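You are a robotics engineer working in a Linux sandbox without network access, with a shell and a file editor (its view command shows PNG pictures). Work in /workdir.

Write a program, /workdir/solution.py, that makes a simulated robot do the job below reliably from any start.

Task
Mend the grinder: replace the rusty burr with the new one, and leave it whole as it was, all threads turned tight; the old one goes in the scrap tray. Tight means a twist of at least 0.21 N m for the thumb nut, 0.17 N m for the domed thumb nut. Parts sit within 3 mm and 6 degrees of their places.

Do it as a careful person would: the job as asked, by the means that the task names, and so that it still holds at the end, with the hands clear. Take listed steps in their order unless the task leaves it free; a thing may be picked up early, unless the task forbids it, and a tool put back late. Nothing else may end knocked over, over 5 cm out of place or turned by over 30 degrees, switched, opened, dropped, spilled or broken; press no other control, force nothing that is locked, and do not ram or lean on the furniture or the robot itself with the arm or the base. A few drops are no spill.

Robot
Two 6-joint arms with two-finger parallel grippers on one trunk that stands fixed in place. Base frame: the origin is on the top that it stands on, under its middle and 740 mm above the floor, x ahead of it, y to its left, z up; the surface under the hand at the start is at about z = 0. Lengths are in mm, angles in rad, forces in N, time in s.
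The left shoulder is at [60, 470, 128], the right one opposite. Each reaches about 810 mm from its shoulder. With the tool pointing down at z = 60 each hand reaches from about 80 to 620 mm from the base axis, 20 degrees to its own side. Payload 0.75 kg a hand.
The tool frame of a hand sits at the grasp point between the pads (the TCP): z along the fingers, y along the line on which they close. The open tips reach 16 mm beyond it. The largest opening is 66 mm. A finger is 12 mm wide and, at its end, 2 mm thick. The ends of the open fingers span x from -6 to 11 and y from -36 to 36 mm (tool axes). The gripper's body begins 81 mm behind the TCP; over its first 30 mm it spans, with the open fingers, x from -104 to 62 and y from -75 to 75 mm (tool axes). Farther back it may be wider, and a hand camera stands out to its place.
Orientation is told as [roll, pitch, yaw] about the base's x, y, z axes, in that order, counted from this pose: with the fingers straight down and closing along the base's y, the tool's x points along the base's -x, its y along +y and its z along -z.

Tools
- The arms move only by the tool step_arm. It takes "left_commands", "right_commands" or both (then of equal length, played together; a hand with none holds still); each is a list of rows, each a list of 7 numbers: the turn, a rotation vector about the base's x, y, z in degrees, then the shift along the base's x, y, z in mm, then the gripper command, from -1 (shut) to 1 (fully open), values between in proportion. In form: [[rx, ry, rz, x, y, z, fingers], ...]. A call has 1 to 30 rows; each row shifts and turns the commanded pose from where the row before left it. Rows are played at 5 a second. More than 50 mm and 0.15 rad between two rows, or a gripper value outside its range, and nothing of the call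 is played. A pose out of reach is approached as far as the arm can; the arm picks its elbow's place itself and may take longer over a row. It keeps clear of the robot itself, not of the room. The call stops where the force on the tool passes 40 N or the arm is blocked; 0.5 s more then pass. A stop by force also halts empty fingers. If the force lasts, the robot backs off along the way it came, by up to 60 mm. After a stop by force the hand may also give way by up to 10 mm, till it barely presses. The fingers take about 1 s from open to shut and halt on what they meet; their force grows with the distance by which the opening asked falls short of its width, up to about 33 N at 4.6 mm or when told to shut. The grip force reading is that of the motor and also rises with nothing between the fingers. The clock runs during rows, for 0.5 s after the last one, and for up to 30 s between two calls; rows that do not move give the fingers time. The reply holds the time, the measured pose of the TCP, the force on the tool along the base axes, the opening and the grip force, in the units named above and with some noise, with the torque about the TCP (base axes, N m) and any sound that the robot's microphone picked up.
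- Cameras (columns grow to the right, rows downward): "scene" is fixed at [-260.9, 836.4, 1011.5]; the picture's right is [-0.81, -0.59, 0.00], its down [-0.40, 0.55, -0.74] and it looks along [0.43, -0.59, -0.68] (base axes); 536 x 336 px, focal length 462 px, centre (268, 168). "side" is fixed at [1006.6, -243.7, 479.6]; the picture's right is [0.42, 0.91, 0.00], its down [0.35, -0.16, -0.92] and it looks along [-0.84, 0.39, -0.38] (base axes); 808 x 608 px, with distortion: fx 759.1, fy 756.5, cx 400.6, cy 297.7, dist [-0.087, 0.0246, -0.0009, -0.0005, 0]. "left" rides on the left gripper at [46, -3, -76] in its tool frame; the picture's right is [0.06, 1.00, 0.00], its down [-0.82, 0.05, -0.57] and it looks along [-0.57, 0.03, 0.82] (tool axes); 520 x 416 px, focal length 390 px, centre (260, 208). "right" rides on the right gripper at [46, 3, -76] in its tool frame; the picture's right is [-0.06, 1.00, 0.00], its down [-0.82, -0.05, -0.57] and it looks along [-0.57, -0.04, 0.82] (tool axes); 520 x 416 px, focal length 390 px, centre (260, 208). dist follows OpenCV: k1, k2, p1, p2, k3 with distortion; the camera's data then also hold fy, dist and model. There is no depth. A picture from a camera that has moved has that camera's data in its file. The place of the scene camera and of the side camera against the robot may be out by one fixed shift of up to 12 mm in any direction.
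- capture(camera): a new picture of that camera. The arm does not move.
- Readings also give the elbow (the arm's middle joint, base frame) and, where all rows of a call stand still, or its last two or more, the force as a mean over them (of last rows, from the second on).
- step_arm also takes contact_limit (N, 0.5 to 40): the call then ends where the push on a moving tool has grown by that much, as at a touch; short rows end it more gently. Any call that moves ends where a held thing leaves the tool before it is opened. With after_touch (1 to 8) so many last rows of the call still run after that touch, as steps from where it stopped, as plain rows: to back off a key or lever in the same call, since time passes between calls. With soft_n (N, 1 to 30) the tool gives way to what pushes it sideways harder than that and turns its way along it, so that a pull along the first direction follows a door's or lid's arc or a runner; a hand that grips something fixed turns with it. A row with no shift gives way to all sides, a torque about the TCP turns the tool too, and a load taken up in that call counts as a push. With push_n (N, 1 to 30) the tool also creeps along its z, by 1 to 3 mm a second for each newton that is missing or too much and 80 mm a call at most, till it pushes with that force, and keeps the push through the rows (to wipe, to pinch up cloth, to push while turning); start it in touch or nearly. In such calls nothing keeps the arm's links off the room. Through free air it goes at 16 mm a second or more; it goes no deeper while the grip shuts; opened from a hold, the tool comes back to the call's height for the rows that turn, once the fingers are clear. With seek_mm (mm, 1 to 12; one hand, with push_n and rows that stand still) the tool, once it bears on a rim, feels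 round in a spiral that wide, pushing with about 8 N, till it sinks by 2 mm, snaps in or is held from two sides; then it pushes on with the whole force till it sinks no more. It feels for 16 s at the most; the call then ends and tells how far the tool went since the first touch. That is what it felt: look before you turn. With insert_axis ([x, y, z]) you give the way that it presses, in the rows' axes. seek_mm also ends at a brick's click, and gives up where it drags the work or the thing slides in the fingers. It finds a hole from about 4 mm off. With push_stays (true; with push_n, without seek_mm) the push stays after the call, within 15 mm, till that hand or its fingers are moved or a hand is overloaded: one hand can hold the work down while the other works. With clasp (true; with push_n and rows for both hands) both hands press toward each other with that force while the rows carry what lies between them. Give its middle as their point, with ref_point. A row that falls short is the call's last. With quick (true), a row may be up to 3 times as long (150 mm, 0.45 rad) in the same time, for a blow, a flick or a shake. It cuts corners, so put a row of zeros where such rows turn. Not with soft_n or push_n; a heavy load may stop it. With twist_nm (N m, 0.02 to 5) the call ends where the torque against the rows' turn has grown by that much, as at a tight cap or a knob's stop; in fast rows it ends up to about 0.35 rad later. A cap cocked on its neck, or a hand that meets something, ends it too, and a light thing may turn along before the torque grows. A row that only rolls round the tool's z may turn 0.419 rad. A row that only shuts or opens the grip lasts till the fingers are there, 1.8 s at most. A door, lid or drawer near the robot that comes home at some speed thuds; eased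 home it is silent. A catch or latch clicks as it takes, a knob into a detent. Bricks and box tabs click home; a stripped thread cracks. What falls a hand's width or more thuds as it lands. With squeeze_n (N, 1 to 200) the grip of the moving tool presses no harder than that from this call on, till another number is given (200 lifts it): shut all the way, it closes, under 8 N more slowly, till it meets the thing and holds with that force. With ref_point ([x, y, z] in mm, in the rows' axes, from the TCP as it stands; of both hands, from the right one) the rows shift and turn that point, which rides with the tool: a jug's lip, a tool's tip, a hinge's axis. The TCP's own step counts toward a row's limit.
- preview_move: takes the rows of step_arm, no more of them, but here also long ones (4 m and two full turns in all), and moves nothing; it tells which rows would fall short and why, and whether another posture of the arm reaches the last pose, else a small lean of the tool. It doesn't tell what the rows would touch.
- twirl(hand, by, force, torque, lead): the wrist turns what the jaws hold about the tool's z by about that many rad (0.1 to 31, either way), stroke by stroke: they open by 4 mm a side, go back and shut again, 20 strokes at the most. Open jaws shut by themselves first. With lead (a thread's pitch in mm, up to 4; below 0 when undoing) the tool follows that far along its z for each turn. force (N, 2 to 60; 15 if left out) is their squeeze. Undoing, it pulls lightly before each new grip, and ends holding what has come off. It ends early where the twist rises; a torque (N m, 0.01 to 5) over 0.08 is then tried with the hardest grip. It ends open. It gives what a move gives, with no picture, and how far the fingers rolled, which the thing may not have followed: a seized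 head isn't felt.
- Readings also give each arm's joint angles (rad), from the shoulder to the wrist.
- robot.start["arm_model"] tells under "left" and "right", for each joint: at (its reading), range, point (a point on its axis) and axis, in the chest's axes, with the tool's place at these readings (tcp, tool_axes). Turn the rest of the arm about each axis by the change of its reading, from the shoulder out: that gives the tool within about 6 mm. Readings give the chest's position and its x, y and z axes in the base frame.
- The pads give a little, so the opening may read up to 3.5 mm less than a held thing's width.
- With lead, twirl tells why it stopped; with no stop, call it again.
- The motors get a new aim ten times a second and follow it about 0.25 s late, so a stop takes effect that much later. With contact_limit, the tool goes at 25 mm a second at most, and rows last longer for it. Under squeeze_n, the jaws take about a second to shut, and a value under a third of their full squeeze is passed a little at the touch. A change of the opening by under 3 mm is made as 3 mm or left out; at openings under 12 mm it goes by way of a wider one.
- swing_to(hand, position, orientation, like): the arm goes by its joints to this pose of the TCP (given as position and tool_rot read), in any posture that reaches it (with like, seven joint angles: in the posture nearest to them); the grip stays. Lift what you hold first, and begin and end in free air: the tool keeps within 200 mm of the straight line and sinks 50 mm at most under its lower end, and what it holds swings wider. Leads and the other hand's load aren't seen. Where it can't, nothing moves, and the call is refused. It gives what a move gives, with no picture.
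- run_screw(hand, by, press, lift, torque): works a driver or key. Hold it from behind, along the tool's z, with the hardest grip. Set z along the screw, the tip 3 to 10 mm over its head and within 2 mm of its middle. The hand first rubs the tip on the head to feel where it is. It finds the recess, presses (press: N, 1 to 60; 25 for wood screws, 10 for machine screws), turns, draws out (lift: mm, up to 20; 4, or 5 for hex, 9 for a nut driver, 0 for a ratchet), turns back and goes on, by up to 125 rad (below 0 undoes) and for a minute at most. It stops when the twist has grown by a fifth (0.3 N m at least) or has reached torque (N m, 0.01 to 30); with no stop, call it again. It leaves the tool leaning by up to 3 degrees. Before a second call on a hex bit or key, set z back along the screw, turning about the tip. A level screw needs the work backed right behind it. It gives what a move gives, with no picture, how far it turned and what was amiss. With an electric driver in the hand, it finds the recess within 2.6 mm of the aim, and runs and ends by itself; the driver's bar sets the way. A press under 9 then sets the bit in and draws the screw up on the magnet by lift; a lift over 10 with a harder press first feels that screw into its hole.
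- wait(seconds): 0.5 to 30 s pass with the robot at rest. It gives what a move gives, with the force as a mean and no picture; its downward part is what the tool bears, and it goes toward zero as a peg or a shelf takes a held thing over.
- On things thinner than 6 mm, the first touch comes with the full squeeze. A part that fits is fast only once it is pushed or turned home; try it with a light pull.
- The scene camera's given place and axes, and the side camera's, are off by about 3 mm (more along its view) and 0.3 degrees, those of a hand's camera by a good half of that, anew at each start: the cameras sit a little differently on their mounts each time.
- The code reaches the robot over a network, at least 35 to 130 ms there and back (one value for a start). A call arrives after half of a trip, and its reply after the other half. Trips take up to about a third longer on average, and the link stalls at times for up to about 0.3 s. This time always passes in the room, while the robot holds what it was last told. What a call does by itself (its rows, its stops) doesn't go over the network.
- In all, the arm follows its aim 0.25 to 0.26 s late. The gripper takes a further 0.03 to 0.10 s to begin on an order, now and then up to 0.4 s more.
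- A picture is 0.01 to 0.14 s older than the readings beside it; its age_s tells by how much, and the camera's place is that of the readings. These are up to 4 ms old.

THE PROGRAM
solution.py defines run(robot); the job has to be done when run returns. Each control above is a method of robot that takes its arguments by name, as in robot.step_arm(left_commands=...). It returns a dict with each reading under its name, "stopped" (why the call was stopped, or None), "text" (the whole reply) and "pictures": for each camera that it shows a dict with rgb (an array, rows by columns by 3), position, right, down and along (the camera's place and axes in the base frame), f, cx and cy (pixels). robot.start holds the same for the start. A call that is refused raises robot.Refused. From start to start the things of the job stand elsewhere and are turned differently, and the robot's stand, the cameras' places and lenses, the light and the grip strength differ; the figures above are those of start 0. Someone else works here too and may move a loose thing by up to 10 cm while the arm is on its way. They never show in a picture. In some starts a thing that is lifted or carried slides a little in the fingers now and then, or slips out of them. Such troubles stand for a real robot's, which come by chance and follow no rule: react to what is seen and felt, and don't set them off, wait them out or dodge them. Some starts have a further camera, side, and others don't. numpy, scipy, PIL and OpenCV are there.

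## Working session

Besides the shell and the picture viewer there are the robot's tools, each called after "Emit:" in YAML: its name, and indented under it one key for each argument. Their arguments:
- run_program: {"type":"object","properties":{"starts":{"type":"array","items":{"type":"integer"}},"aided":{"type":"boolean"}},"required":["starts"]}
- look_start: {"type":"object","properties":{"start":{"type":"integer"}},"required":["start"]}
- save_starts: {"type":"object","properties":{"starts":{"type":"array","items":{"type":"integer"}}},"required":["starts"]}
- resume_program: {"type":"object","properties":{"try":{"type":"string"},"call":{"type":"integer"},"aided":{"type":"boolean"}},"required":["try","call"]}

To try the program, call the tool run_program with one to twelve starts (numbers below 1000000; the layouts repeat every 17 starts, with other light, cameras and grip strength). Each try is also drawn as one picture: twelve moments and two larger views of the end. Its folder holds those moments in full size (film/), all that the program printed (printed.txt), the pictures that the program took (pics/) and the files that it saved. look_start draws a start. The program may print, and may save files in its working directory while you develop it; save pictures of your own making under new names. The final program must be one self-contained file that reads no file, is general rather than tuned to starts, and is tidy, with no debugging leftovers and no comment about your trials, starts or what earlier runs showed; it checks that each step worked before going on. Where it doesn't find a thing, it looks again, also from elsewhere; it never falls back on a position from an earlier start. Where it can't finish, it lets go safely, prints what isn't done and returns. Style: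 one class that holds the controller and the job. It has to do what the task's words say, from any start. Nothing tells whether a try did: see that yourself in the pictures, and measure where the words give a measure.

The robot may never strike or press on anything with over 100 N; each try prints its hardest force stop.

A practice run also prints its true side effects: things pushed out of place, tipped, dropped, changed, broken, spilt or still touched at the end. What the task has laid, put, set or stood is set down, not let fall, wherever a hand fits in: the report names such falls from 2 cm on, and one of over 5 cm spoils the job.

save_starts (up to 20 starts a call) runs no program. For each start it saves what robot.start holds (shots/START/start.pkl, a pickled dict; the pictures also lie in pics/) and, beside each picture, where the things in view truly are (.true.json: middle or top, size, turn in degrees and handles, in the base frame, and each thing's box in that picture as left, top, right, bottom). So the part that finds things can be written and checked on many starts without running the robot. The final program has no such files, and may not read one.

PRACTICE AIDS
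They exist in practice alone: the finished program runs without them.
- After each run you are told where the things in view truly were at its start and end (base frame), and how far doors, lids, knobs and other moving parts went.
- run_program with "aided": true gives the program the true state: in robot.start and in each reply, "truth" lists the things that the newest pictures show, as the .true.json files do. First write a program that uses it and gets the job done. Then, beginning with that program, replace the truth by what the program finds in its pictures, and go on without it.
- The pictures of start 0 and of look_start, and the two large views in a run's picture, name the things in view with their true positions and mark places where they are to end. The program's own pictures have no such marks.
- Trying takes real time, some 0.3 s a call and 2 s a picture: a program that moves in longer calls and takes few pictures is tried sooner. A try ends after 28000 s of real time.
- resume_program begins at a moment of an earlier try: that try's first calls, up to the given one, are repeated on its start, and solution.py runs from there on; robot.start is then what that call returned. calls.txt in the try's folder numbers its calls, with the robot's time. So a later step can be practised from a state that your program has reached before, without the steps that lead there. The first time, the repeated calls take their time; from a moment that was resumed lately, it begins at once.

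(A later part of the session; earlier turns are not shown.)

Emit:
run_program:
  starts: [36,38,39,40,43,44,45,47,48,777,1001,2024]

```text
start 36: the program ran to its end; ended at 1816 s after 976 calls; force stops 0; side effects: none; picture: runs/022_start36/film.png
truly, at the start (base frame, mm): spice grinder body middle [343.0, 104.0, 92.0], turned -133.0 degrees; new burr middle [280.0, 281.0, 25.0], turned -171.0 degrees; grinding ring middle [343.0, 104.0, 100.0], turned -133.0 degrees; grinder hopper middle [343.0, 104.0, 130.0], turned -133.0 degrees; grinder crank middle [317.0, 128.0, 172.0], turned -133.0 degrees; thumb nut middle [387.0, 151.0, 122.0], turned -133.0 degrees; thumb nut middle [299.0, 57.0, 122.0], turned -133.0 degrees; domed thumb nut middle [343.0, 104.0, 176.0], turned -133.0 degrees; rusty burr middle [343.0, 104.0, 103.0], turned -133.0 degrees; sumac scrap top [313.0, -191.0, 16.0], turned -92.0 degrees; scrap tray middle [313.0, -191.0, 22.0], turned -92.0 degrees; grey work board middle [321.0, 59.0, 10.0], turned -92.0 degrees; leaflet middle [605.0, 45.0, 133.0], turned -90.0 degrees; red t-shirt middle [361.0, 558.0, 38.0], its own corners (two of the hem, then the upper outer ends) [[361.0, 484.0, 1.0], [347.0, 557.0, 1.0], [454.0, 611.0, 1.0], [276.0, 508.0, 1.0]], the middle of its top edge [370.0, 637.0, 7.0], 19% lying open
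truly, at the end (base frame, mm): spice grinder body middle [336.0, 109.0, 92.0], turned -136.0 degrees; new burr middle [335.0, 110.0, 103.0], turned -156.0 degrees; grinding ring middle [335.0, 109.0, 100.0], turned -121.0 degrees; grinder hopper middle [336.0, 109.0, 130.0], turned -136.0 degrees; grinder crank middle [313.0, 136.0, 172.0], turned -141.0 degrees; thumb nut middle [381.0, 154.0, 122.0], turned -4.0 degrees; thumb nut middle [290.0, 65.0, 122.0], turned 147.0 degrees; domed thumb nut middle [336.0, 109.0, 176.0], turned -90.0 degrees; rusty burr middle [313.0, -189.0, 29.0], turned 118.0 degrees; sumac scrap top [313.0, -191.0, 16.0], turned -92.0 degrees; red t-shirt middle [361.0, 558.0, 38.0], its own corners (two of the hem, then the upper outer ends) [[361.0, 484.0, 1.0], [347.0, 557.0, 1.0], [454.0, 611.0, 1.0], [276.0, 508.0, 1.0]], the middle of its top edge [370.0, 637.0, 7.0], 19% lying open; scrap tray middle [313.0, -191.0, 22.0], turned -92.0 degrees
The grinder is mended.

start 38: the program ran to its end; ended at 1936 s after 936 calls; force stops 0; side effects: none; picture: runs/022_start38/film.png
truly, at the start (base frame, mm): spice grinder body middle [366.0, 54.0, 92.0], turned -76.0 degrees; new burr middle [250.0, 315.0, 25.0], turned 59.0 degrees; grinding ring middle [366.0, 54.0, 100.0], turned -76.0 degrees; grinder hopper middle [366.0, 54.0, 130.0], turned -76.0 degrees; grinder crank middle [331.0, 45.0, 172.0], turned -76.0 degrees; thumb nut middle [350.0, 116.0, 122.0], turned -76.0 degrees; thumb nut middle [381.0, -9.0, 122.0], turned -76.0 degrees; domed thumb nut middle [366.0, 54.0, 176.0], turned -76.0 degrees; rusty burr middle [366.0, 54.0, 103.0], turned -76.0 degrees; sumac scrap top [319.0,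 -177.0, 16.0], turned -91.0 degrees; scrap tray middle [319.0, -177.0, 22.0], turned -91.0 degrees; grey work board middle [322.0, 73.0, 10.0], turned -91.0 degrees; leaflet middle [605.0, 95.0, 133.0], turned -90.0 degrees
truly, at the end (base frame, mm): spice grinder body middle [362.0, 54.0, 92.0], turned -78.0 degrees; new burr middle [362.0, 53.0, 103.0], turned 41.0 degrees; grinding ring middle [362.0, 53.0, 100.0], turned -33.0 degrees; grinder hopper middle [362.0, 53.0, 130.0], turned -78.0 degrees; grinder crank middle [327.0, 49.0, 172.0], turned -83.0 degrees; thumb nut middle [349.0, 116.0, 122.0], turned -21.0 degrees; thumb nut middle [375.0, -9.0, 122.0], turned 17.0 degrees; domed thumb nut middle [362.0, 54.0, 176.0], turned -93.0 degrees; rusty burr middle [320.0, -176.0, 29.0], turned -87.0 degrees; sumac scrap top [318.0, -177.0, 16.0], turned -91.0 degrees; red t-shirt middle [361.0, 608.0, 38.0], its own corners (two of the hem, then the upper outer ends) [[361.0, 534.0, 1.0], [347.0, 607.0, 1.0], [454.0, 661.0, 1.0], [276.0, 558.0, 1.0]], the middle of its top edge [370.0, 687.0, 7.0], 19% lying open; scrap tray middle [318.0, -177.0, 22.0], turned -91.0 degrees
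The grinder is mended.

start 39: the program ran to its end; ended at 1827 s after 984 calls; force stops 0; side effects: none; picture: runs/022_start39/film.png
truly, at the start (base frame, mm): spice grinder body middle [340.0, 92.0, 92.0], turned -95.0 degrees; new burr middle [167.0, 252.0, 19.0], turned -166.0 degrees; grinding ring middle [340.0, 92.0, 100.0], turned -95.0 degrees; grinder hopper middle [340.0, 92.0, 130.0], turned -95.0 degrees; grinder crank middle [305.0, 95.0, 172.0], turned -95.0 degrees; thumb nut middle [345.0, 156.0, 122.0], turned -95.0 degrees; thumb nut middle [335.0, 28.0, 122.0], turned -95.0 degrees; domed thumb nut middle [340.0, 92.0, 176.0], turned -93.0 degrees; rusty burr middle [340.0, 92.0, 103.0], turned -95.0 degrees; sumac scrap top [335.0, -220.0, 16.0], turned -90.0 degrees; grey work board middle [335.0, 30.0, 10.0], turned -90.0 degrees; scrap tray middle [335.0, -220.0, 22.0], turned -90.0 degrees; leaflet middle [605.0, 45.0, 133.0], turned -90.0 degrees
truly, at the end (base frame, mm): spice grinder body middle [336.0, 94.0, 92.0], turned -94.0 degrees; new burr middle [336.0, 94.0, 103.0], turned 144.0 degrees; grinding ring middle [336.0, 94.0, 100.0], turned -109.0 degrees; grinder hopper middle [337.0, 93.0, 130.0], turned -94.0 degrees; grinder crank middle [302.0, 98.0, 172.0], turned -97.0 degrees; thumb nut middle [341.0, 158.0, 122.0], turned -19.0 degrees; thumb nut middle [332.0, 30.0, 122.0], turned 7.0 degrees; domed thumb nut middle [336.0, 94.0, 176.0], turned -23.0 degrees; rusty burr middle [337.0, -218.0, 29.0], turned -134.0 degrees; sumac scrap top [335.0, -220.0, 16.0], turned -90.0 degrees; red t-shirt middle [361.0, 558.0, 38.0], its own corners (two of the hem, then the upper outer ends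) [[361.0, 484.0, 1.0], [347.0, 557.0, 1.0], [454.0, 611.0, 1.0], [276.0, 508.0, 1.0]], the middle of its top edge [370.0, 637.0, 7.0], 19% lying open; scrap tray middle [335.0, -220.0, 22.0], turned -90.0 degrees
Setback (put the rusty burr in the tray): the rusty burr isn't where it was
The grinder is mended.

start 40: the program ran to its end; ended at 1810 s after 934 calls; force stops 0; side effects: none; picture: runs/022_start40/film.png
truly, at the start (base frame, mm): spice grinder body middle [347.0, 145.0, 92.0], turned -139.0 degrees; new burr middle [180.0, 318.0, 25.0], turned -104.0 degrees; grinding ring middle [347.0, 145.0, 100.0], turned -139.0 degrees; grinder hopper middle [347.0, 145.0, 130.0], turned -139.0 degrees; grinder crank middle [324.0, 171.0, 172.0], turned -139.0 degrees; thumb nut middle [395.0, 187.0, 122.0], turned -139.0 degrees; thumb nut middle [298.0, 103.0, 122.0], turned -139.0 degrees; domed thumb nut middle [347.0, 145.0, 176.0], turned -139.0 degrees; rusty burr middle [347.0, 145.0, 103.0], turned -139.0 degrees; sumac scrap top [316.0, -154.0, 16.0], turned -91.0 degrees; grey work board middle [321.0, 95.0, 10.0], turned -91.0 degrees; leaflet middle [605.0, 95.0, 133.0], turned -90.0 degrees; scrap tray middle [316.0, -154.0, 22.0], turned -91.0 degrees
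truly, at the end (base frame, mm): spice grinder body middle [341.0, 152.0, 92.0], turned -139.0 degrees; new burr middle [341.0, 152.0, 103.0], turned -91.0 degrees; grinding ring middle [341.0, 151.0, 100.0], turned -123.0 degrees; grinder hopper middle [340.0, 151.0, 130.0], turned -140.0 degrees; grinder crank middle [319.0, 180.0, 172.0], turned -142.0 degrees; thumb nut middle [389.0, 194.0, 122.0], turned -108.0 degrees; thumb nut middle [293.0, 109.0, 122.0], turned -113.0 degrees; domed thumb nut middle [341.0, 152.0, 176.0], turned -15.0 degrees; rusty burr middle [315.0, -154.0, 29.0], turned 176.0 degrees; sumac scrap top [316.0, -154.0, 16.0], turned -91.0 degrees; red t-shirt middle [360.0, 608.0, 38.0], its own corners (two of the hem, then the upper outer ends) [[361.0, 534.0, 1.0], [347.0, 607.0, 1.0], [454.0, 661.0, 1.0], [276.0, 558.0, 1.0]], the middle of its top edge [370.0, 687.0, 7.0], 19% lying open; scrap tray middle [316.0, -154.0, 22.0], turned -91.0 degrees; grey work board middle [321.0, 95.0, 10.0], turned -91.0 degrees
The grinder is mended.

start 43: the program ran to its end; ended at 1688 s after 874 calls; force stops 0; side effects: none; picture: runs/022_start43/film.png
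truly, at the start (base frame, mm): spice grinder body middle [298.0, 31.0, 92.0], turned -51.0 degrees; new burr middle [196.0, 327.0, 25.0], turned 6.0 degrees; grinding ring middle [298.0, 31.0, 100.0], turned -51.0 degrees; grinder hopper middle [298.0, 31.0, 130.0], turned -51.0 degrees; grinder crank middle [271.0, 9.0, 172.0], turned -51.0 degrees; thumb nut middle [258.0, 80.0, 122.0], turned -51.0 degrees; thumb nut middle [339.0, -19.0, 122.0], turned -51.0 degrees; domed thumb nut middle [298.0, 31.0, 176.0], turned -50.0 degrees; rusty burr middle [298.0, 31.0, 103.0], turned -51.0 degrees; sumac scrap top [335.0, -170.0, 16.0], turned -90.0 degrees; scrap tray middle [335.0, -170.0, 22.0], turned -90.0 degrees; grey work board middle [335.0, 80.0, 10.0], turned -90.0 degrees; leaflet middle [607.0, 105.0, 133.0], turned -90.0 degrees
truly, at the end (base frame, mm): spice grinder body middle [295.0, 31.0, 92.0], turned -54.0 degrees; new burr middle [295.0, 31.0, 103.0], turned 14.0 degrees; grinding ring middle [295.0, 31.0, 100.0], turned -39.0 degrees; grinder hopper middle [296.0, 30.0, 130.0], turned -54.0 degrees; grinder crank middle [265.0, 12.0, 172.0], turned -58.0 degrees; thumb nut middle [257.0, 82.0, 122.0], turned 71.0 degrees; thumb nut middle [333.0, -21.0, 122.0], turned -50.0 degrees; domed thumb nut middle [295.0, 31.0, 176.0], turned -8.0 degrees; rusty burr middle [340.0, -166.0, 29.0], turned -75.0 degrees; sumac scrap top [335.0, -170.0, 16.0], turned -90.0 degrees; red t-shirt middle [361.0, 608.0, 38.0], its own corners (two of the hem, then the upper outer ends) [[361.0, 534.0, 1.0], [347.0, 607.0, 1.0], [454.0, 661.0, 1.0], [276.0, 558.0, 1.0]], the middle of its top edge [370.0, 687.0, 7.0], 19% lying open; scrap tray middle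 [335.0, -170.0, 22.0], turned -90.0 degrees
The grinder is mended.

start 44: the program ran to its end; ended at 1792 s after 895 calls; force stops 0; side effects: none; picture: runs/022_start44/film.png
truly, at the start (base frame, mm): spice grinder body middle [322.0, -34.0, 92.0], turned -88.0 degrees; new burr middle [163.0, 208.0, 25.0], turned -18.0 degrees; grinding ring middle [322.0, -34.0, 100.0], turned -88.0 degrees; grinder hopper middle [322.0, -34.0, 130.0], turned -88.0 degrees; grinder crank middle [287.0, -35.0, 172.0], turned -88.0 degrees; thumb nut middle [320.0, 30.0, 122.0], turned -88.0 degrees; thumb nut middle [324.0, -98.0, 122.0], turned -88.0 degrees; domed thumb nut middle [322.0, -34.0, 176.0], turned -88.0 degrees; rusty burr middle [322.0, -34.0, 103.0], turned -88.0 degrees; sumac scrap top [324.0, -264.0, 16.0], turned -88.0 degrees; red t-shirt middle [361.0, 508.0, 38.0], its own corners (two of the hem, then the upper outer ends) [[361.0, 434.0, 1.0], [347.0, 507.0, 1.0], [454.0, 561.0, 1.0], [276.0, 458.0, 1.0]], the middle of its top edge [370.0, 587.0, 7.0], 19% lying open; scrap tray middle [324.0, -264.0, 22.0], turned -88.0 degrees; grey work board middle [316.0, -14.0, 10.0], turned -88.0 degrees; leaflet middle [605.0, -5.0, 133.0], turned -90.0 degrees
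truly, at the end (base frame, mm): spice grinder body middle [319.0, -37.0, 92.0], turned -89.0 degrees; new burr middle [319.0, -38.0, 103.0], turned -2.0 degrees; grinding ring middle [320.0, -38.0, 100.0], turned -73.0 degrees; grinder hopper middle [319.0, -38.0, 130.0], turned -89.0 degrees; grinder crank middle [284.0, -37.0, 172.0], turned -92.0 degrees; thumb nut middle [318.0, 27.0, 122.0], turned 46.0 degrees; thumb nut middle [321.0, -101.0, 122.0], turned -139.0 degrees; domed thumb nut middle [319.0, -37.0, 176.0], turned -12.0 degrees; rusty burr middle [328.0, -265.0, 29.0], turned -119.0 degrees; sumac scrap top [324.0, -264.0, 16.0], turned -88.0 degrees; red t-shirt middle [361.0, 508.0, 38.0], its own corners (two of the hem, then the upper outer ends) [[361.0, 434.0, 1.0], [347.0, 507.0, 1.0], [454.0, 561.0, 1.0], [276.0, 458.0, 1.0]], the middle of its top edge [370.0, 587.0, 7.0], 19% lying open; scrap tray middle [324.0, -264.0, 22.0], turned -88.0 degrees
Setback (put on the second nut): the second nut isn't where it was
The grinder is mended.

start 45: the program ran to its end; ended at 1931 s after 983 calls; force stops 1, the hardest at 40 N; side effects: none; picture: runs/022_start45/film.png
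truly, at the start (base frame, mm): spice grinder body middle [263.0, 46.0, 92.0], turned -94.0 degrees; new burr middle [182.0, 284.0, 25.0], turned -96.0 degrees; grinding ring middle [263.0, 46.0, 100.0], turned -94.0 degrees; grinder hopper middle [263.0, 46.0, 130.0], turned -94.0 degrees; grinder crank middle [228.0, 48.0, 172.0], turned -94.0 degrees; thumb nut middle [267.0, 110.0, 122.0], turned -94.0 degrees; thumb nut middle [259.0, -18.0, 122.0], turned -94.0 degrees; domed thumb nut middle [263.0, 46.0, 176.0], turned -93.0 degrees; rusty burr middle [263.0, 46.0, 103.0], turned -94.0 degrees; sumac scrap top [335.0, -170.0, 16.0], turned -90.0 degrees; grey work board middle [335.0, 80.0, 10.0], turned -90.0 degrees; scrap tray middle [335.0, -170.0, 22.0], turned -90.0 degrees; leaflet middle [605.0, 95.0, 133.0], turned -90.0 degrees
truly, at the end (base frame, mm): spice grinder body middle [264.0, 35.0, 92.0], turned -96.0 degrees; new burr middle [264.0, 35.0, 103.0], turned -103.0 degrees; grinding ring middle [265.0, 34.0, 100.0], turned -99.0 degrees; grinder hopper middle [264.0, 34.0, 130.0], turned -96.0 degrees; grinder crank middle [229.0, 41.0, 172.0], turned -100.0 degrees; thumb nut middle [270.0, 99.0, 122.0], turned 58.0 degrees; thumb nut middle [257.0, -28.0, 122.0], turned 7.0 degrees; domed thumb nut middle [264.0, 35.0, 176.0], turned -26.0 degrees; rusty burr middle [335.0, -172.0, 29.0], turned -120.0 degrees; sumac scrap top [335.0, -171.0, 16.0], turned -90.0 degrees; red t-shirt middle [360.0, 608.0, 38.0], its own corners (two of the hem, then the upper outer ends) [[361.0, 534.0, 1.0], [347.0, 607.0, 1.0], [454.0, 661.0, 1.0], [276.0, 558.0, 1.0]], the middle of its top edge [370.0, 687.0, 7.0], 19% lying open; scrap tray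 middle [335.0, -171.0, 22.0], turned -90.0 degrees
Setback (put on the crank): the crank isn't where it was
Setback (put on the domed nut): stopped in row 4 (left hand): the force on the tool passed its limit at 40 N (the readings are from after the stop); the commanded pose is now the measured one
The grinder is mended.

start 47: the program ran to its end; ended at 1729 s after 908 calls; force stops 0; side effects: none; picture: runs/022_start47/film.png
truly, at the start (base frame, mm): spice grinder body middle [370.0, 167.0, 92.0], turned -99.0 degrees; new burr middle [218.0, 253.0, 25.0], turned 37.0 degrees; grinding ring middle [370.0, 167.0, 100.0], turned -99.0 degrees; grinder hopper middle [370.0, 167.0, 130.0], turned -99.0 degrees; grinder crank middle [335.0, 172.0, 172.0], turned -99.0 degrees; thumb nut middle [380.0, 230.0, 122.0], turned -99.0 degrees; thumb nut middle [360.0, 103.0, 122.0], turned -99.0 degrees; domed thumb nut middle [370.0, 167.0, 176.0], turned -99.0 degrees; rusty burr middle [370.0, 167.0, 103.0], turned -99.0 degrees; sumac scrap top [315.0, -250.0, 16.0], turned -92.0 degrees; grey work board middle [323.0, 0.0, 10.0], turned -92.0 degrees; scrap tray middle [315.0, -250.0, 22.0], turned -92.0 degrees; leaflet middle [605.0, 95.0, 133.0], turned -90.0 degrees
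truly, at the end (base frame, mm): spice grinder body middle [365.0, 168.0, 92.0], turned -99.0 degrees; new burr middle [364.0, 169.0, 103.0], turned 90.0 degrees; grinding ring middle [365.0, 169.0, 100.0], turned -99.0 degrees; grinder hopper middle [364.0, 168.0, 130.0], turned -100.0 degrees; grinder crank middle [331.0, 176.0, 172.0], turned -104.0 degrees; thumb nut middle [375.0, 231.0, 122.0], turned -68.0 degrees; thumb nut middle [355.0, 105.0, 122.0], turned 113.0 degrees; domed thumb nut middle [365.0, 168.0, 176.0], turned -48.0 degrees; rusty burr middle [317.0, -247.0, 29.0], turned -137.0 degrees; sumac scrap top [315.0, -250.0, 16.0], turned -92.0 degrees; red t-shirt middle [360.0, 608.0, 38.0], its own corners (two of the hem, then the upper outer ends) [[361.0, 534.0, 1.0], [347.0, 607.0, 1.0], [454.0, 661.0, 1.0], [276.0, 558.0, 1.0]], the middle of its top edge [370.0, 687.0, 7.0], 19% lying open; scrap tray middle [315.0, -250.0, 22.0], turned -92.0 degrees
The grinder is mended.

start 48: the program ran to its end; ended at 1885 s after 938 calls; force stops 0; side effects: none; picture: runs/022_start48/film.png
truly, at the start (base frame, mm): spice grinder body middle [350.0, 41.0, 92.0], turned -133.0 degrees; new burr middle [274.0, 341.0, 25.0], turned 43.0 degrees; grinding ring middle [350.0, 41.0, 100.0], turned -133.0 degrees; grinder hopper middle [350.0, 41.0, 130.0], turned -133.0 degrees; grinder crank middle [324.0, 65.0, 172.0], turned -133.0 degrees; thumb nut middle [393.0, 88.0, 122.0], turned -133.0 degrees; thumb nut middle [306.0, -6.0, 122.0], turned -133.0 degrees; domed thumb nut middle [350.0, 41.0, 176.0], turned -133.0 degrees; rusty burr middle [350.0, 41.0, 103.0], turned -133.0 degrees; sumac scrap top [320.0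, -187.0, 16.0], turned -90.0 degrees; scrap tray middle [320.0, -187.0, 22.0], turned -90.0 degrees; grey work board middle [320.0, 63.0, 10.0], turned -90.0 degrees; leaflet middle [604.0, 96.0, 133.0], turned -89.0 degrees
truly, at the end (base frame, mm): spice grinder body middle [345.0, 45.0, 92.0], turned -129.0 degrees; new burr middle [345.0, 46.0, 103.0], turned 19.0 degrees; grinding ring middle [345.0, 46.0, 100.0], turned -84.0 degrees; grinder hopper middle [345.0, 45.0, 130.0], turned -130.0 degrees; grinder crank middle [320.0, 69.0, 172.0], turned -134.0 degrees; thumb nut middle [386.0, 95.0, 122.0], turned -73.0 degrees; thumb nut middle [305.0, -4.0, 122.0], turned 58.0 degrees; domed thumb nut middle [345.0, 45.0, 176.0], turned -160.0 degrees; rusty burr middle [322.0, -186.0, 29.0], turned -150.0 degrees; sumac scrap top [320.0, -186.0, 16.0], turned -90.0 degrees; red t-shirt middle [361.0, 608.0, 38.0], its own corners (two of the hem, then the upper outer ends) [[361.0, 534.0, 1.0], [347.0, 607.0, 1.0], [454.0, 661.0, 1.0], [276.0, 558.0, 1.0]], the middle of its top edge [370.0, 687.0, 7.0], 19% lying open; scrap tray middle [320.0, -186.0, 22.0], turned -90.0 degrees
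Setback (put on the second nut): the second nut isn't where it was
The grinder is mended.

start 777: the program ran to its end; ended at 1593 s after 852 calls; force stops 0; side effects: none; picture: runs/022_start777/film.png
truly, at the start (base frame, mm): spice grinder body middle [299.0, 48.0, 92.0], turned -108.0 degrees; new burr middle [228.0, 281.0, 25.0], turned 131.0 degrees; grinding ring middle [299.0, 48.0, 100.0], turned -108.0 degrees; grinder hopper middle [299.0, 48.0, 130.0], turned -108.0 degrees; grinder crank middle [265.0, 58.0, 172.0], turned -108.0 degrees; thumb nut middle [318.0, 109.0, 122.0], turned -108.0 degrees; thumb nut middle [279.0, -13.0, 122.0], turned -108.0 degrees; domed thumb nut middle [299.0, 48.0, 176.0], turned -107.0 degrees; rusty burr middle [299.0, 48.0, 103.0], turned -108.0 degrees; sumac scrap top [335.0, -170.0, 16.0], turned -90.0 degrees; scrap tray middle [335.0, -170.0, 22.0], turned -90.0 degrees; grey work board middle [335.0, 80.0, 10.0], turned -90.0 degrees; leaflet middle [605.0, 102.0, 133.0], turned -90.0 degrees
truly, at the end (base frame, mm): spice grinder body middle [293.0, 51.0, 92.0], turned -106.0 degrees; new burr middle [293.0, 51.0, 103.0], turned 129.0 degrees; grinding ring middle [293.0, 50.0, 100.0], turned -121.0 degrees; grinder hopper middle [293.0, 51.0, 130.0], turned -106.0 degrees; grinder crank middle [260.0, 63.0, 172.0], turned -111.0 degrees; thumb nut middle [311.0, 112.0, 122.0], turned -40.0 degrees; thumb nut middle [275.0, -11.0, 122.0], turned 13.0 degrees; domed thumb nut middle [293.0, 51.0, 176.0], turned -31.0 degrees; rusty burr middle [338.0, -167.0, 29.0], turned -116.0 degrees; sumac scrap top [335.0, -170.0, 16.0], turned -90.0 degrees; red t-shirt middle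 [361.0, 608.0, 38.0], its own corners (two of the hem, then the upper outer ends) [[361.0, 534.0, 1.0], [347.0, 607.0, 1.0], [454.0, 661.0, 1.0], [276.0, 558.0, 1.0]], the middle of its top edge [370.0, 687.0, 7.0], 19% lying open; scrap tray middle [335.0, -170.0, 22.0], turned -90.0 degrees
The grinder is mended.

start 1001: the program ran to its end; ended at 1718 s after 874 calls; force stops 0; side effects: none; picture: runs/022_start1001/film.png
truly, at the start (base frame, mm): spice grinder body middle [334.0, -35.0, 92.0], turned -68.0 degrees; new burr middle [208.0, 155.0, 25.0], turned 53.0 degrees; grinding ring middle [334.0, -35.0, 100.0], turned -68.0 degrees; grinder hopper middle [334.0, -35.0, 130.0], turned -68.0 degrees; grinder crank middle [301.0, -48.0, 172.0], turned -68.0 degrees; thumb nut middle [310.0, 25.0, 122.0], turned -68.0 degrees; thumb nut middle [357.0, -94.0, 122.0], turned -68.0 degrees; domed thumb nut middle [334.0, -35.0, 176.0], turned -68.0 degrees; sumac scrap top [328.0, -235.0, 16.0], turned -88.0 degrees; scrap tray middle [328.0, -235.0, 22.0], turned -88.0 degrees; red t-shirt middle [361.0, 508.0, 38.0], its own corners (two of the hem, then the upper outer ends) [[361.0, 434.0, 1.0], [347.0, 507.0, 1.0], [454.0, 561.0, 1.0], [276.0, 458.0, 1.0]], the middle of its top edge [370.0, 587.0, 7.0], 19% lying open; grey work board middle [320.0, 14.0, 10.0], turned -88.0 degrees; leaflet middle [605.0, -5.0, 133.0], turned -90.0 degrees
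truly, at the end (base frame, mm): spice grinder body middle [333.0, -48.0, 92.0], turned -69.0 degrees; new burr middle [333.0, -48.0, 103.0], turned 28.0 degrees; grinding ring middle [333.0, -47.0, 100.0], turned -64.0 degrees; grinder hopper middle [333.0, -48.0, 130.0], turned -69.0 degrees; grinder crank middle [300.0, -59.0, 172.0], turned -71.0 degrees; thumb nut middle [310.0, 12.0, 122.0], turned 125.0 degrees; thumb nut middle [356.0, -107.0, 122.0], turned -34.0 degrees; domed thumb nut middle [333.0, -48.0, 176.0], turned -9.0 degrees; rusty burr middle [332.0, -238.0, 29.0], turned -87.0 degrees; sumac scrap top [328.0, -236.0, 16.0], turned -88.0 degrees; red t-shirt middle [361.0, 508.0, 38.0], its own corners (two of the hem, then the upper outer ends) [[361.0, 434.0, 1.0], [347.0, 507.0, 1.0], [454.0, 561.0, 1.0], [276.0, 458.0, 1.0]], the middle of its top edge [370.0, 587.0, 7.0], 19% lying open; scrap tray middle [328.0, -236.0, 22.0], turned -88.0 degrees
Setback (take off the first nut): stopped in row 6 (left hand): the held thing left the tool; the commanded pose is now the measured one
The grinder is mended.

start 2024: the program ran to its end; ended at 2218 s after 1268 calls; force stops 0; side effects: none; picture: runs/022_start2024/film.png
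truly, at the start (base frame, mm): spice grinder body middle [397.0, 36.0, 92.0], turned -82.0 degrees; new burr middle [211.0, 161.0, 25.0], turned 47.0 degrees; grinding ring middle [397.0, 36.0, 100.0], turned -82.0 degrees; grinder hopper middle [397.0, 36.0, 130.0], turned -82.0 degrees; grinder crank middle [362.0, 31.0, 172.0], turned -82.0 degrees; thumb nut middle [389.0, 99.0, 122.0], turned -82.0 degrees; thumb nut middle [405.0, -28.0, 122.0], turned -82.0 degrees; domed thumb nut middle [397.0, 36.0, 176.0], turned -82.0 degrees; rusty burr middle [397.0, 36.0, 103.0], turned -82.0 degrees; sumac scrap top [335.0, -170.0, 16.0], turned -90.0 degrees; scrap tray middle [335.0, -170.0, 22.0], turned -90.0 degrees; grey work board middle [335.0, 80.0, 10.0], turned -90.0 degrees; leaflet middle [605.0, 95.0, 133.0], turned -90.0 degrees
truly, at the end (base frame, mm): spice grinder body middle [414.0, 69.0, 92.0], turned -63.0 degrees; new burr middle [414.0, 69.0, 103.0], turned 75.0 degrees; grinding ring middle [414.0, 69.0, 100.0], turned -48.0 degrees; grinder hopper middle [414.0, 69.0, 130.0], turned -63.0 degrees; grinder crank middle [381.0, 56.0, 172.0], turned -69.0 degrees; thumb nut middle [385.0, 126.0, 122.0], turned -53.0 degrees; thumb nut middle [443.0, 12.0, 122.0], turned 23.0 degrees; domed thumb nut middle [414.0, 69.0, 176.0], turned -53.0 degrees; rusty burr middle [337.0, -166.0, 29.0], turned -89.0 degrees; sumac scrap top [335.0, -170.0, 16.0], turned -90.0 degrees; red t-shirt middle [361.0, 608.0, 38.0], its own corners (two of the hem, then the upper outer ends) [[361.0, 534.0, 1.0], [347.0, 607.0, 1.0], [454.0, 661.0, 1.0], [276.0, 558.0, 1.0]], the middle of its top edge [370.0, 687.0, 7.0], 19% lying open; scrap tray middle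 [335.0, -170.0, 22.0], turned -90.0 degrees
Setback (put on the first nut): the first nut isn't where it was
Setback (put on the first nut): the fingers have missed the first nut
The grinder is mended.
```

```bash
cd /workdir; cmp core.py solution.py && echo same; cat /tmp/t7.py; ls runs/022_start2024 runs/022_start2024/film; cat runs/022_start2024/printed.txt
```

```text
same
import sys; sys.path.insert(0,'/workdir/dev')
from off import *
for run in sys.argv[1:]:
  last=None
  for f in sorted(glob.glob(folder(run)+'/s/[0-9]*.pkl')):
    r=pickle.load(open(f,'rb')); t=[t for t in r['truth'] or () if t['name']=='spice grinder body']
    if t:
        p=np.r_[t[0]['centre'][:2],t[0]['yaw'],t[0]['tilt']]
        if last is None or np.abs(p-last).max()>=3: print(run,r['n'],r['before']['reply']['clock'],p); last=p
runs/022_start2024:
calls.txt
film
film.png
pics
printed.txt
solution.py

runs/022_start2024/film:
00_0s.png
01_65s.png
02_128s.png
03_212s.png
04_328s.png
05_505s.png
06_809s.png
07_1001s.png
08_1242s.png
09_1534s.png
10_1888s.png
11_2218s.png
Setback (put on the first nut): the first nut isn't where it was
Setback (put on the first nut): the fingers have missed the first nut
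The grinder is mended.
```

View /workdir/runs/022_start2024/film.png

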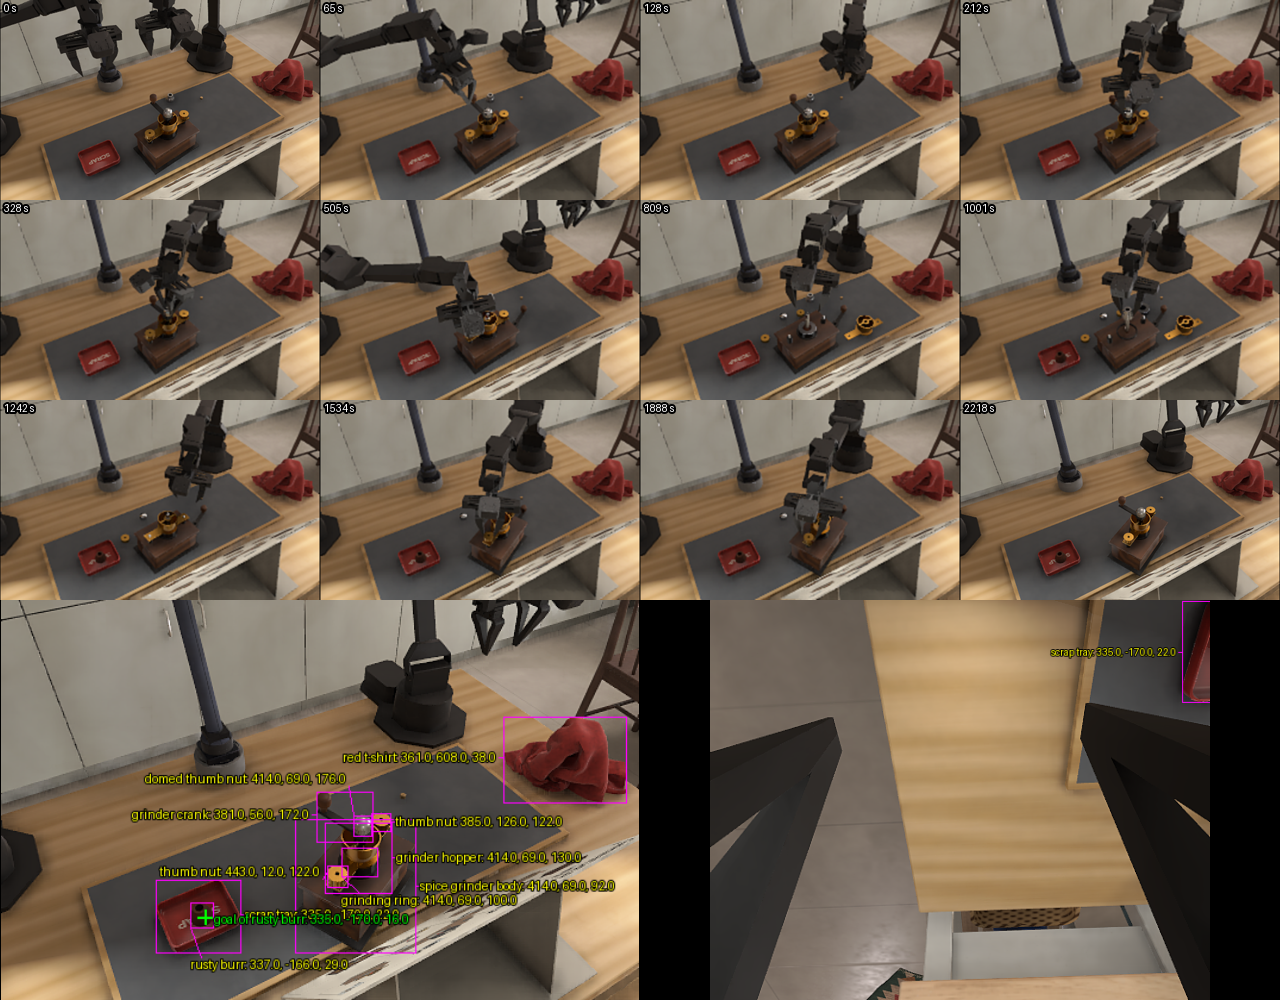

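```bash
cd /workdir; awk '$2>1235 && $2<1480' runs/022_start2024/calls.txt | awk '{printf "%s:%s:%s ", $1,$2,substr($4,1,2)} END{print ""}'; cat mont.py m.sh; cat runs/022_start2024/pics/$(ls runs/022_start2024/pics | grep json | sed -n 100p)
```

```text
702:1241.9:st 703:1242.0:ca 704:1245.9:st 705:1246.0:ca 706:1248.9:st 707:1248.9:ca 708:1251.4:st 709:1251.5:ca 710:1254.0:st 711:1254.0:ca 712:1255.4:st 713:1258.5:st 714:1258.6:ca 715:1264.6:st 716:1264.6:ca 717:1267.0:st 718:1267.1:ca 719:1269.6:st 720:1269.7:ca 721:1272.2:st 722:1274.6:st 723:1280.4:st 724:1282.5:st 725:1284.7:st 726:1291.5:st 727:1294.7:st 728:1294.8:ca 729:1297.3:st 730:1297.3:ca 731:1300.1:st 732:1300.1:ca 733:1302.7:st 734:1302.7:ca 735:1303.8:st 736:1303.9:ca 737:1305.4:st 738:1310.0:st 739:1314.1:st 740:1314.1:ca 741:1316.5:st 742:1317.6:st 743:1322.2:st 744:1326.0:st 745:1326.1:ca 746:1327.4:st 747:1332.5:st 748:1336.2:st 749:1336.3:ca 750:1337.7:st 751:1342.3:st 752:1346.1:st 753:1346.1:ca 754:1348.0:st 755:1352.5:st 756:1356.3:st 757:1356.3:ca 758:1358.7:st 759:1359.9:st 760:1366.6:st 761:1368.8:st 762:1372.5:st 763:1372.6:ca 764:1373.9:st 765:1380.5:st 766:1381.3:sw 767:1384.0:st 768:1384.1:ca 769:1387.3:st 770:1389.5:st 771:1391.6:st 772:1393.8:st 773:1396.1:st 774:1398.2:st 775:1400.4:st 776:1401.6:st 777:1402.3:st 778:1405.1:st 779:1407.7:st 780:1414.3:st 781:1415.3:st 782:1415.3:ca 783:1423.9:st 784:1424.0:ca 785:1435.7:st 786:1435.8:ca 787:1447.7:st 788:1447.7:ca 789:1451.7:st 790:1451.8:ca 791:1454.3:st 792:1454.4:ca 793:1456.9:st 794:1457.0:ca 795:1459.5:st 796:1459.6:ca 797:1462.0:st 798:1462.9:st 799:1463.0:ca 800:1464.5:st 801:1466.2:st 802:1467.0:sw 803:1468.2:st 804:1468.2:ca 805:1469.4:st 806:1470.4:st 807:1471.3:st 808:1472.3:st 809:1473.2:st 810:1474.2:st 811:1475.1:st 812:1476.1:st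 813:1477.1:st 814:1478.0:st 815:1479.0:st 816:1479.9:st 
import sys,cv2,numpy as np,glob,os
def mont(files,out,cols=3,scale=1.0,rot=False,gamma=1.0):
    ims=[]
    for f in files:
        im=cv2.imread(f)
        if gamma!=1: im=(255*(im/255.)**gamma).astype(np.uint8)
        if rot: im=cv2.rotate(im,cv2.ROTATE_180)
        im=cv2.resize(im,(int(520*scale),int(416*scale)),interpolation=cv2.INTER_CUBIC if scale>1 else cv2.INTER_AREA)
        cv2.putText(im,os.path.basename(f)[:-4],(5,18),0,0.55,(0,255,255),1)
        ims.append(im)
    while len(ims)%cols: ims.append(ims[0]*0)
    cv2.imwrite(out,np.vstack([np.hstack(ims[r:r+cols]) for r in range(0,len(ims),cols)]))
if __name__=='__main__':
    import argparse
    a=argparse.ArgumentParser(); a.add_argument('files',nargs='+'); a.add_argument('-o',default='v/a.png'); a.add_argument('-c',type=int,default=3); a.add_argument('-s',type=float,default=1); a.add_argument('-r',action='store_true'); a.add_argument('-g',type=float,default=1)
    a=a.parse_args(); mont(a.files,a.o,a.c,a.s,a.r,a.g)
#!/bin/bash
# m.sh run cols scale n n n
cd /workdir; python3 - "$@" <<'P'
import sys,glob,cv2,numpy as np
d=sorted(glob.glob('runs/%s*'%sys.argv[1]))[-1]; c=int(sys.argv[2]); s=float(sys.argv[3])
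ims=[cv2.resize(cv2.imread('%s/o/%03d.jpg'%(d,int(n))),None,fx=s,fy=s,interpolation=cv2.INTER_AREA) for n in sys.argv[4:]]
while len(ims)%c: ims.append(ims[0]*0)
cv2.imwrite('v/a.png',np.vstack([np.hstack(ims[r:r+c]) for r in range(0,len(ims),c)]))
P
{"position": [364.4, 51.3, 263.8], "right": [-0.3953, 0.9165, -0.0613], "down": [0.6926, 0.3412, 0.6356], "along": [0.6035, 0.2087, -0.7697], "f": 390.1, "cx": 260.0, "cy": 208.0, "age_s": 0.027}
```

```bash
cd /workdir; P=runs/022_start2024/pics; ls $P | grep png | awk -F_ '$1>=715 && $1<=810' | tr '\n' ' '; python3 mont.py -c 4 -s 0.7 -g 0.7 $(ls $P/*.png | awk -F'[/_]' '$5>=718 && $5<=802' | head -20)
```

```text
716_left.png 718_left.png 720_left.png 722_left.png 724_left.png 726_left.png 728_left.png 731_left.png 733_left.png 737_left.png 739_left.png 741_left.png 743_left.png 749_left.png 751_left.png 753_left.png 755_left.png 757_left.png 760_left.png 762_left.png 764_left.png 766_left.png 768_left.png 771_left.png 773_left.png 775_left.png 777_left.png 785_left.png 787_left.png 789_left.png 791_left.png 793_left.png 798_left.png 803_left.png 807_left.png 
```

View /workdir/v/a.png

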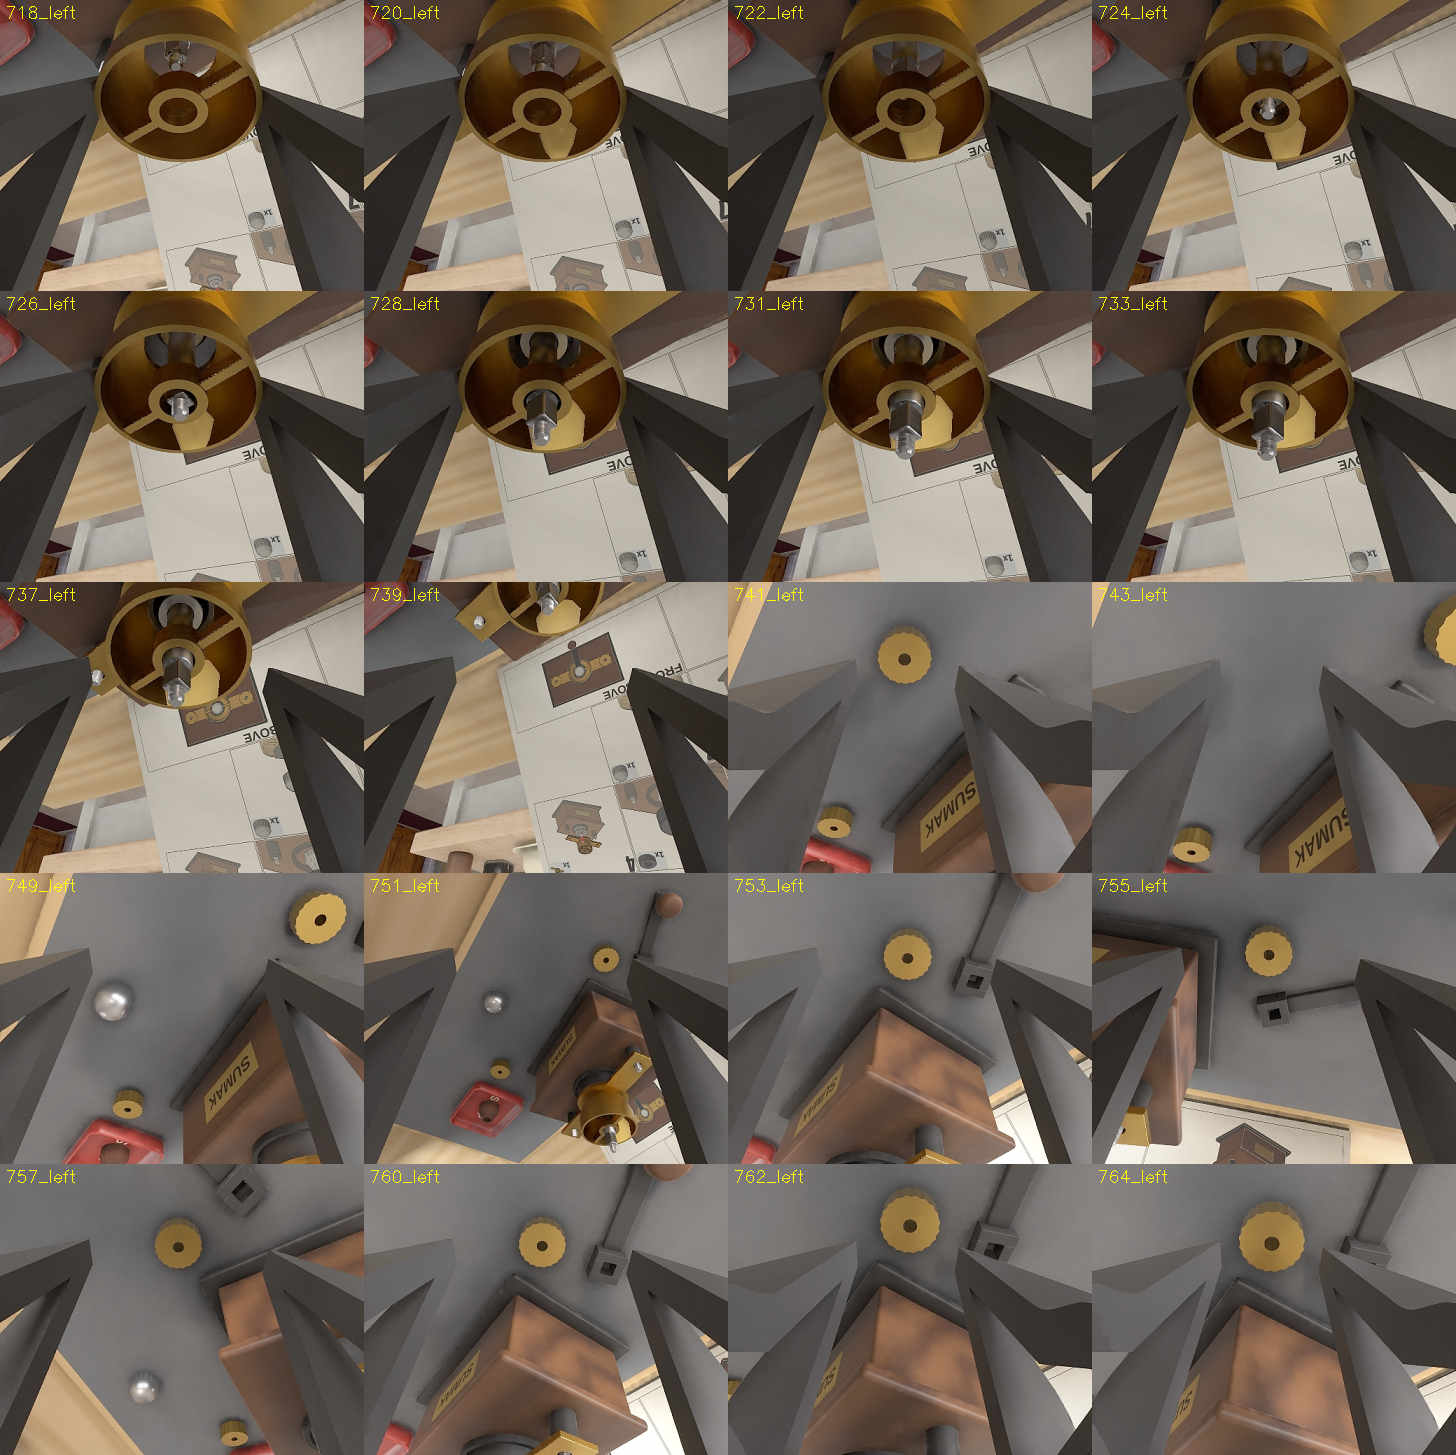

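```bash
cd /workdir; P=runs/022_start2024/pics; python3 mont.py -c 5 -s 0.6 -g 0.7 $(ls $P/???_*.png | awk -F'[/_]' '$5>=775 && $5<=900' | head -30)
```

```text
(no output)
```

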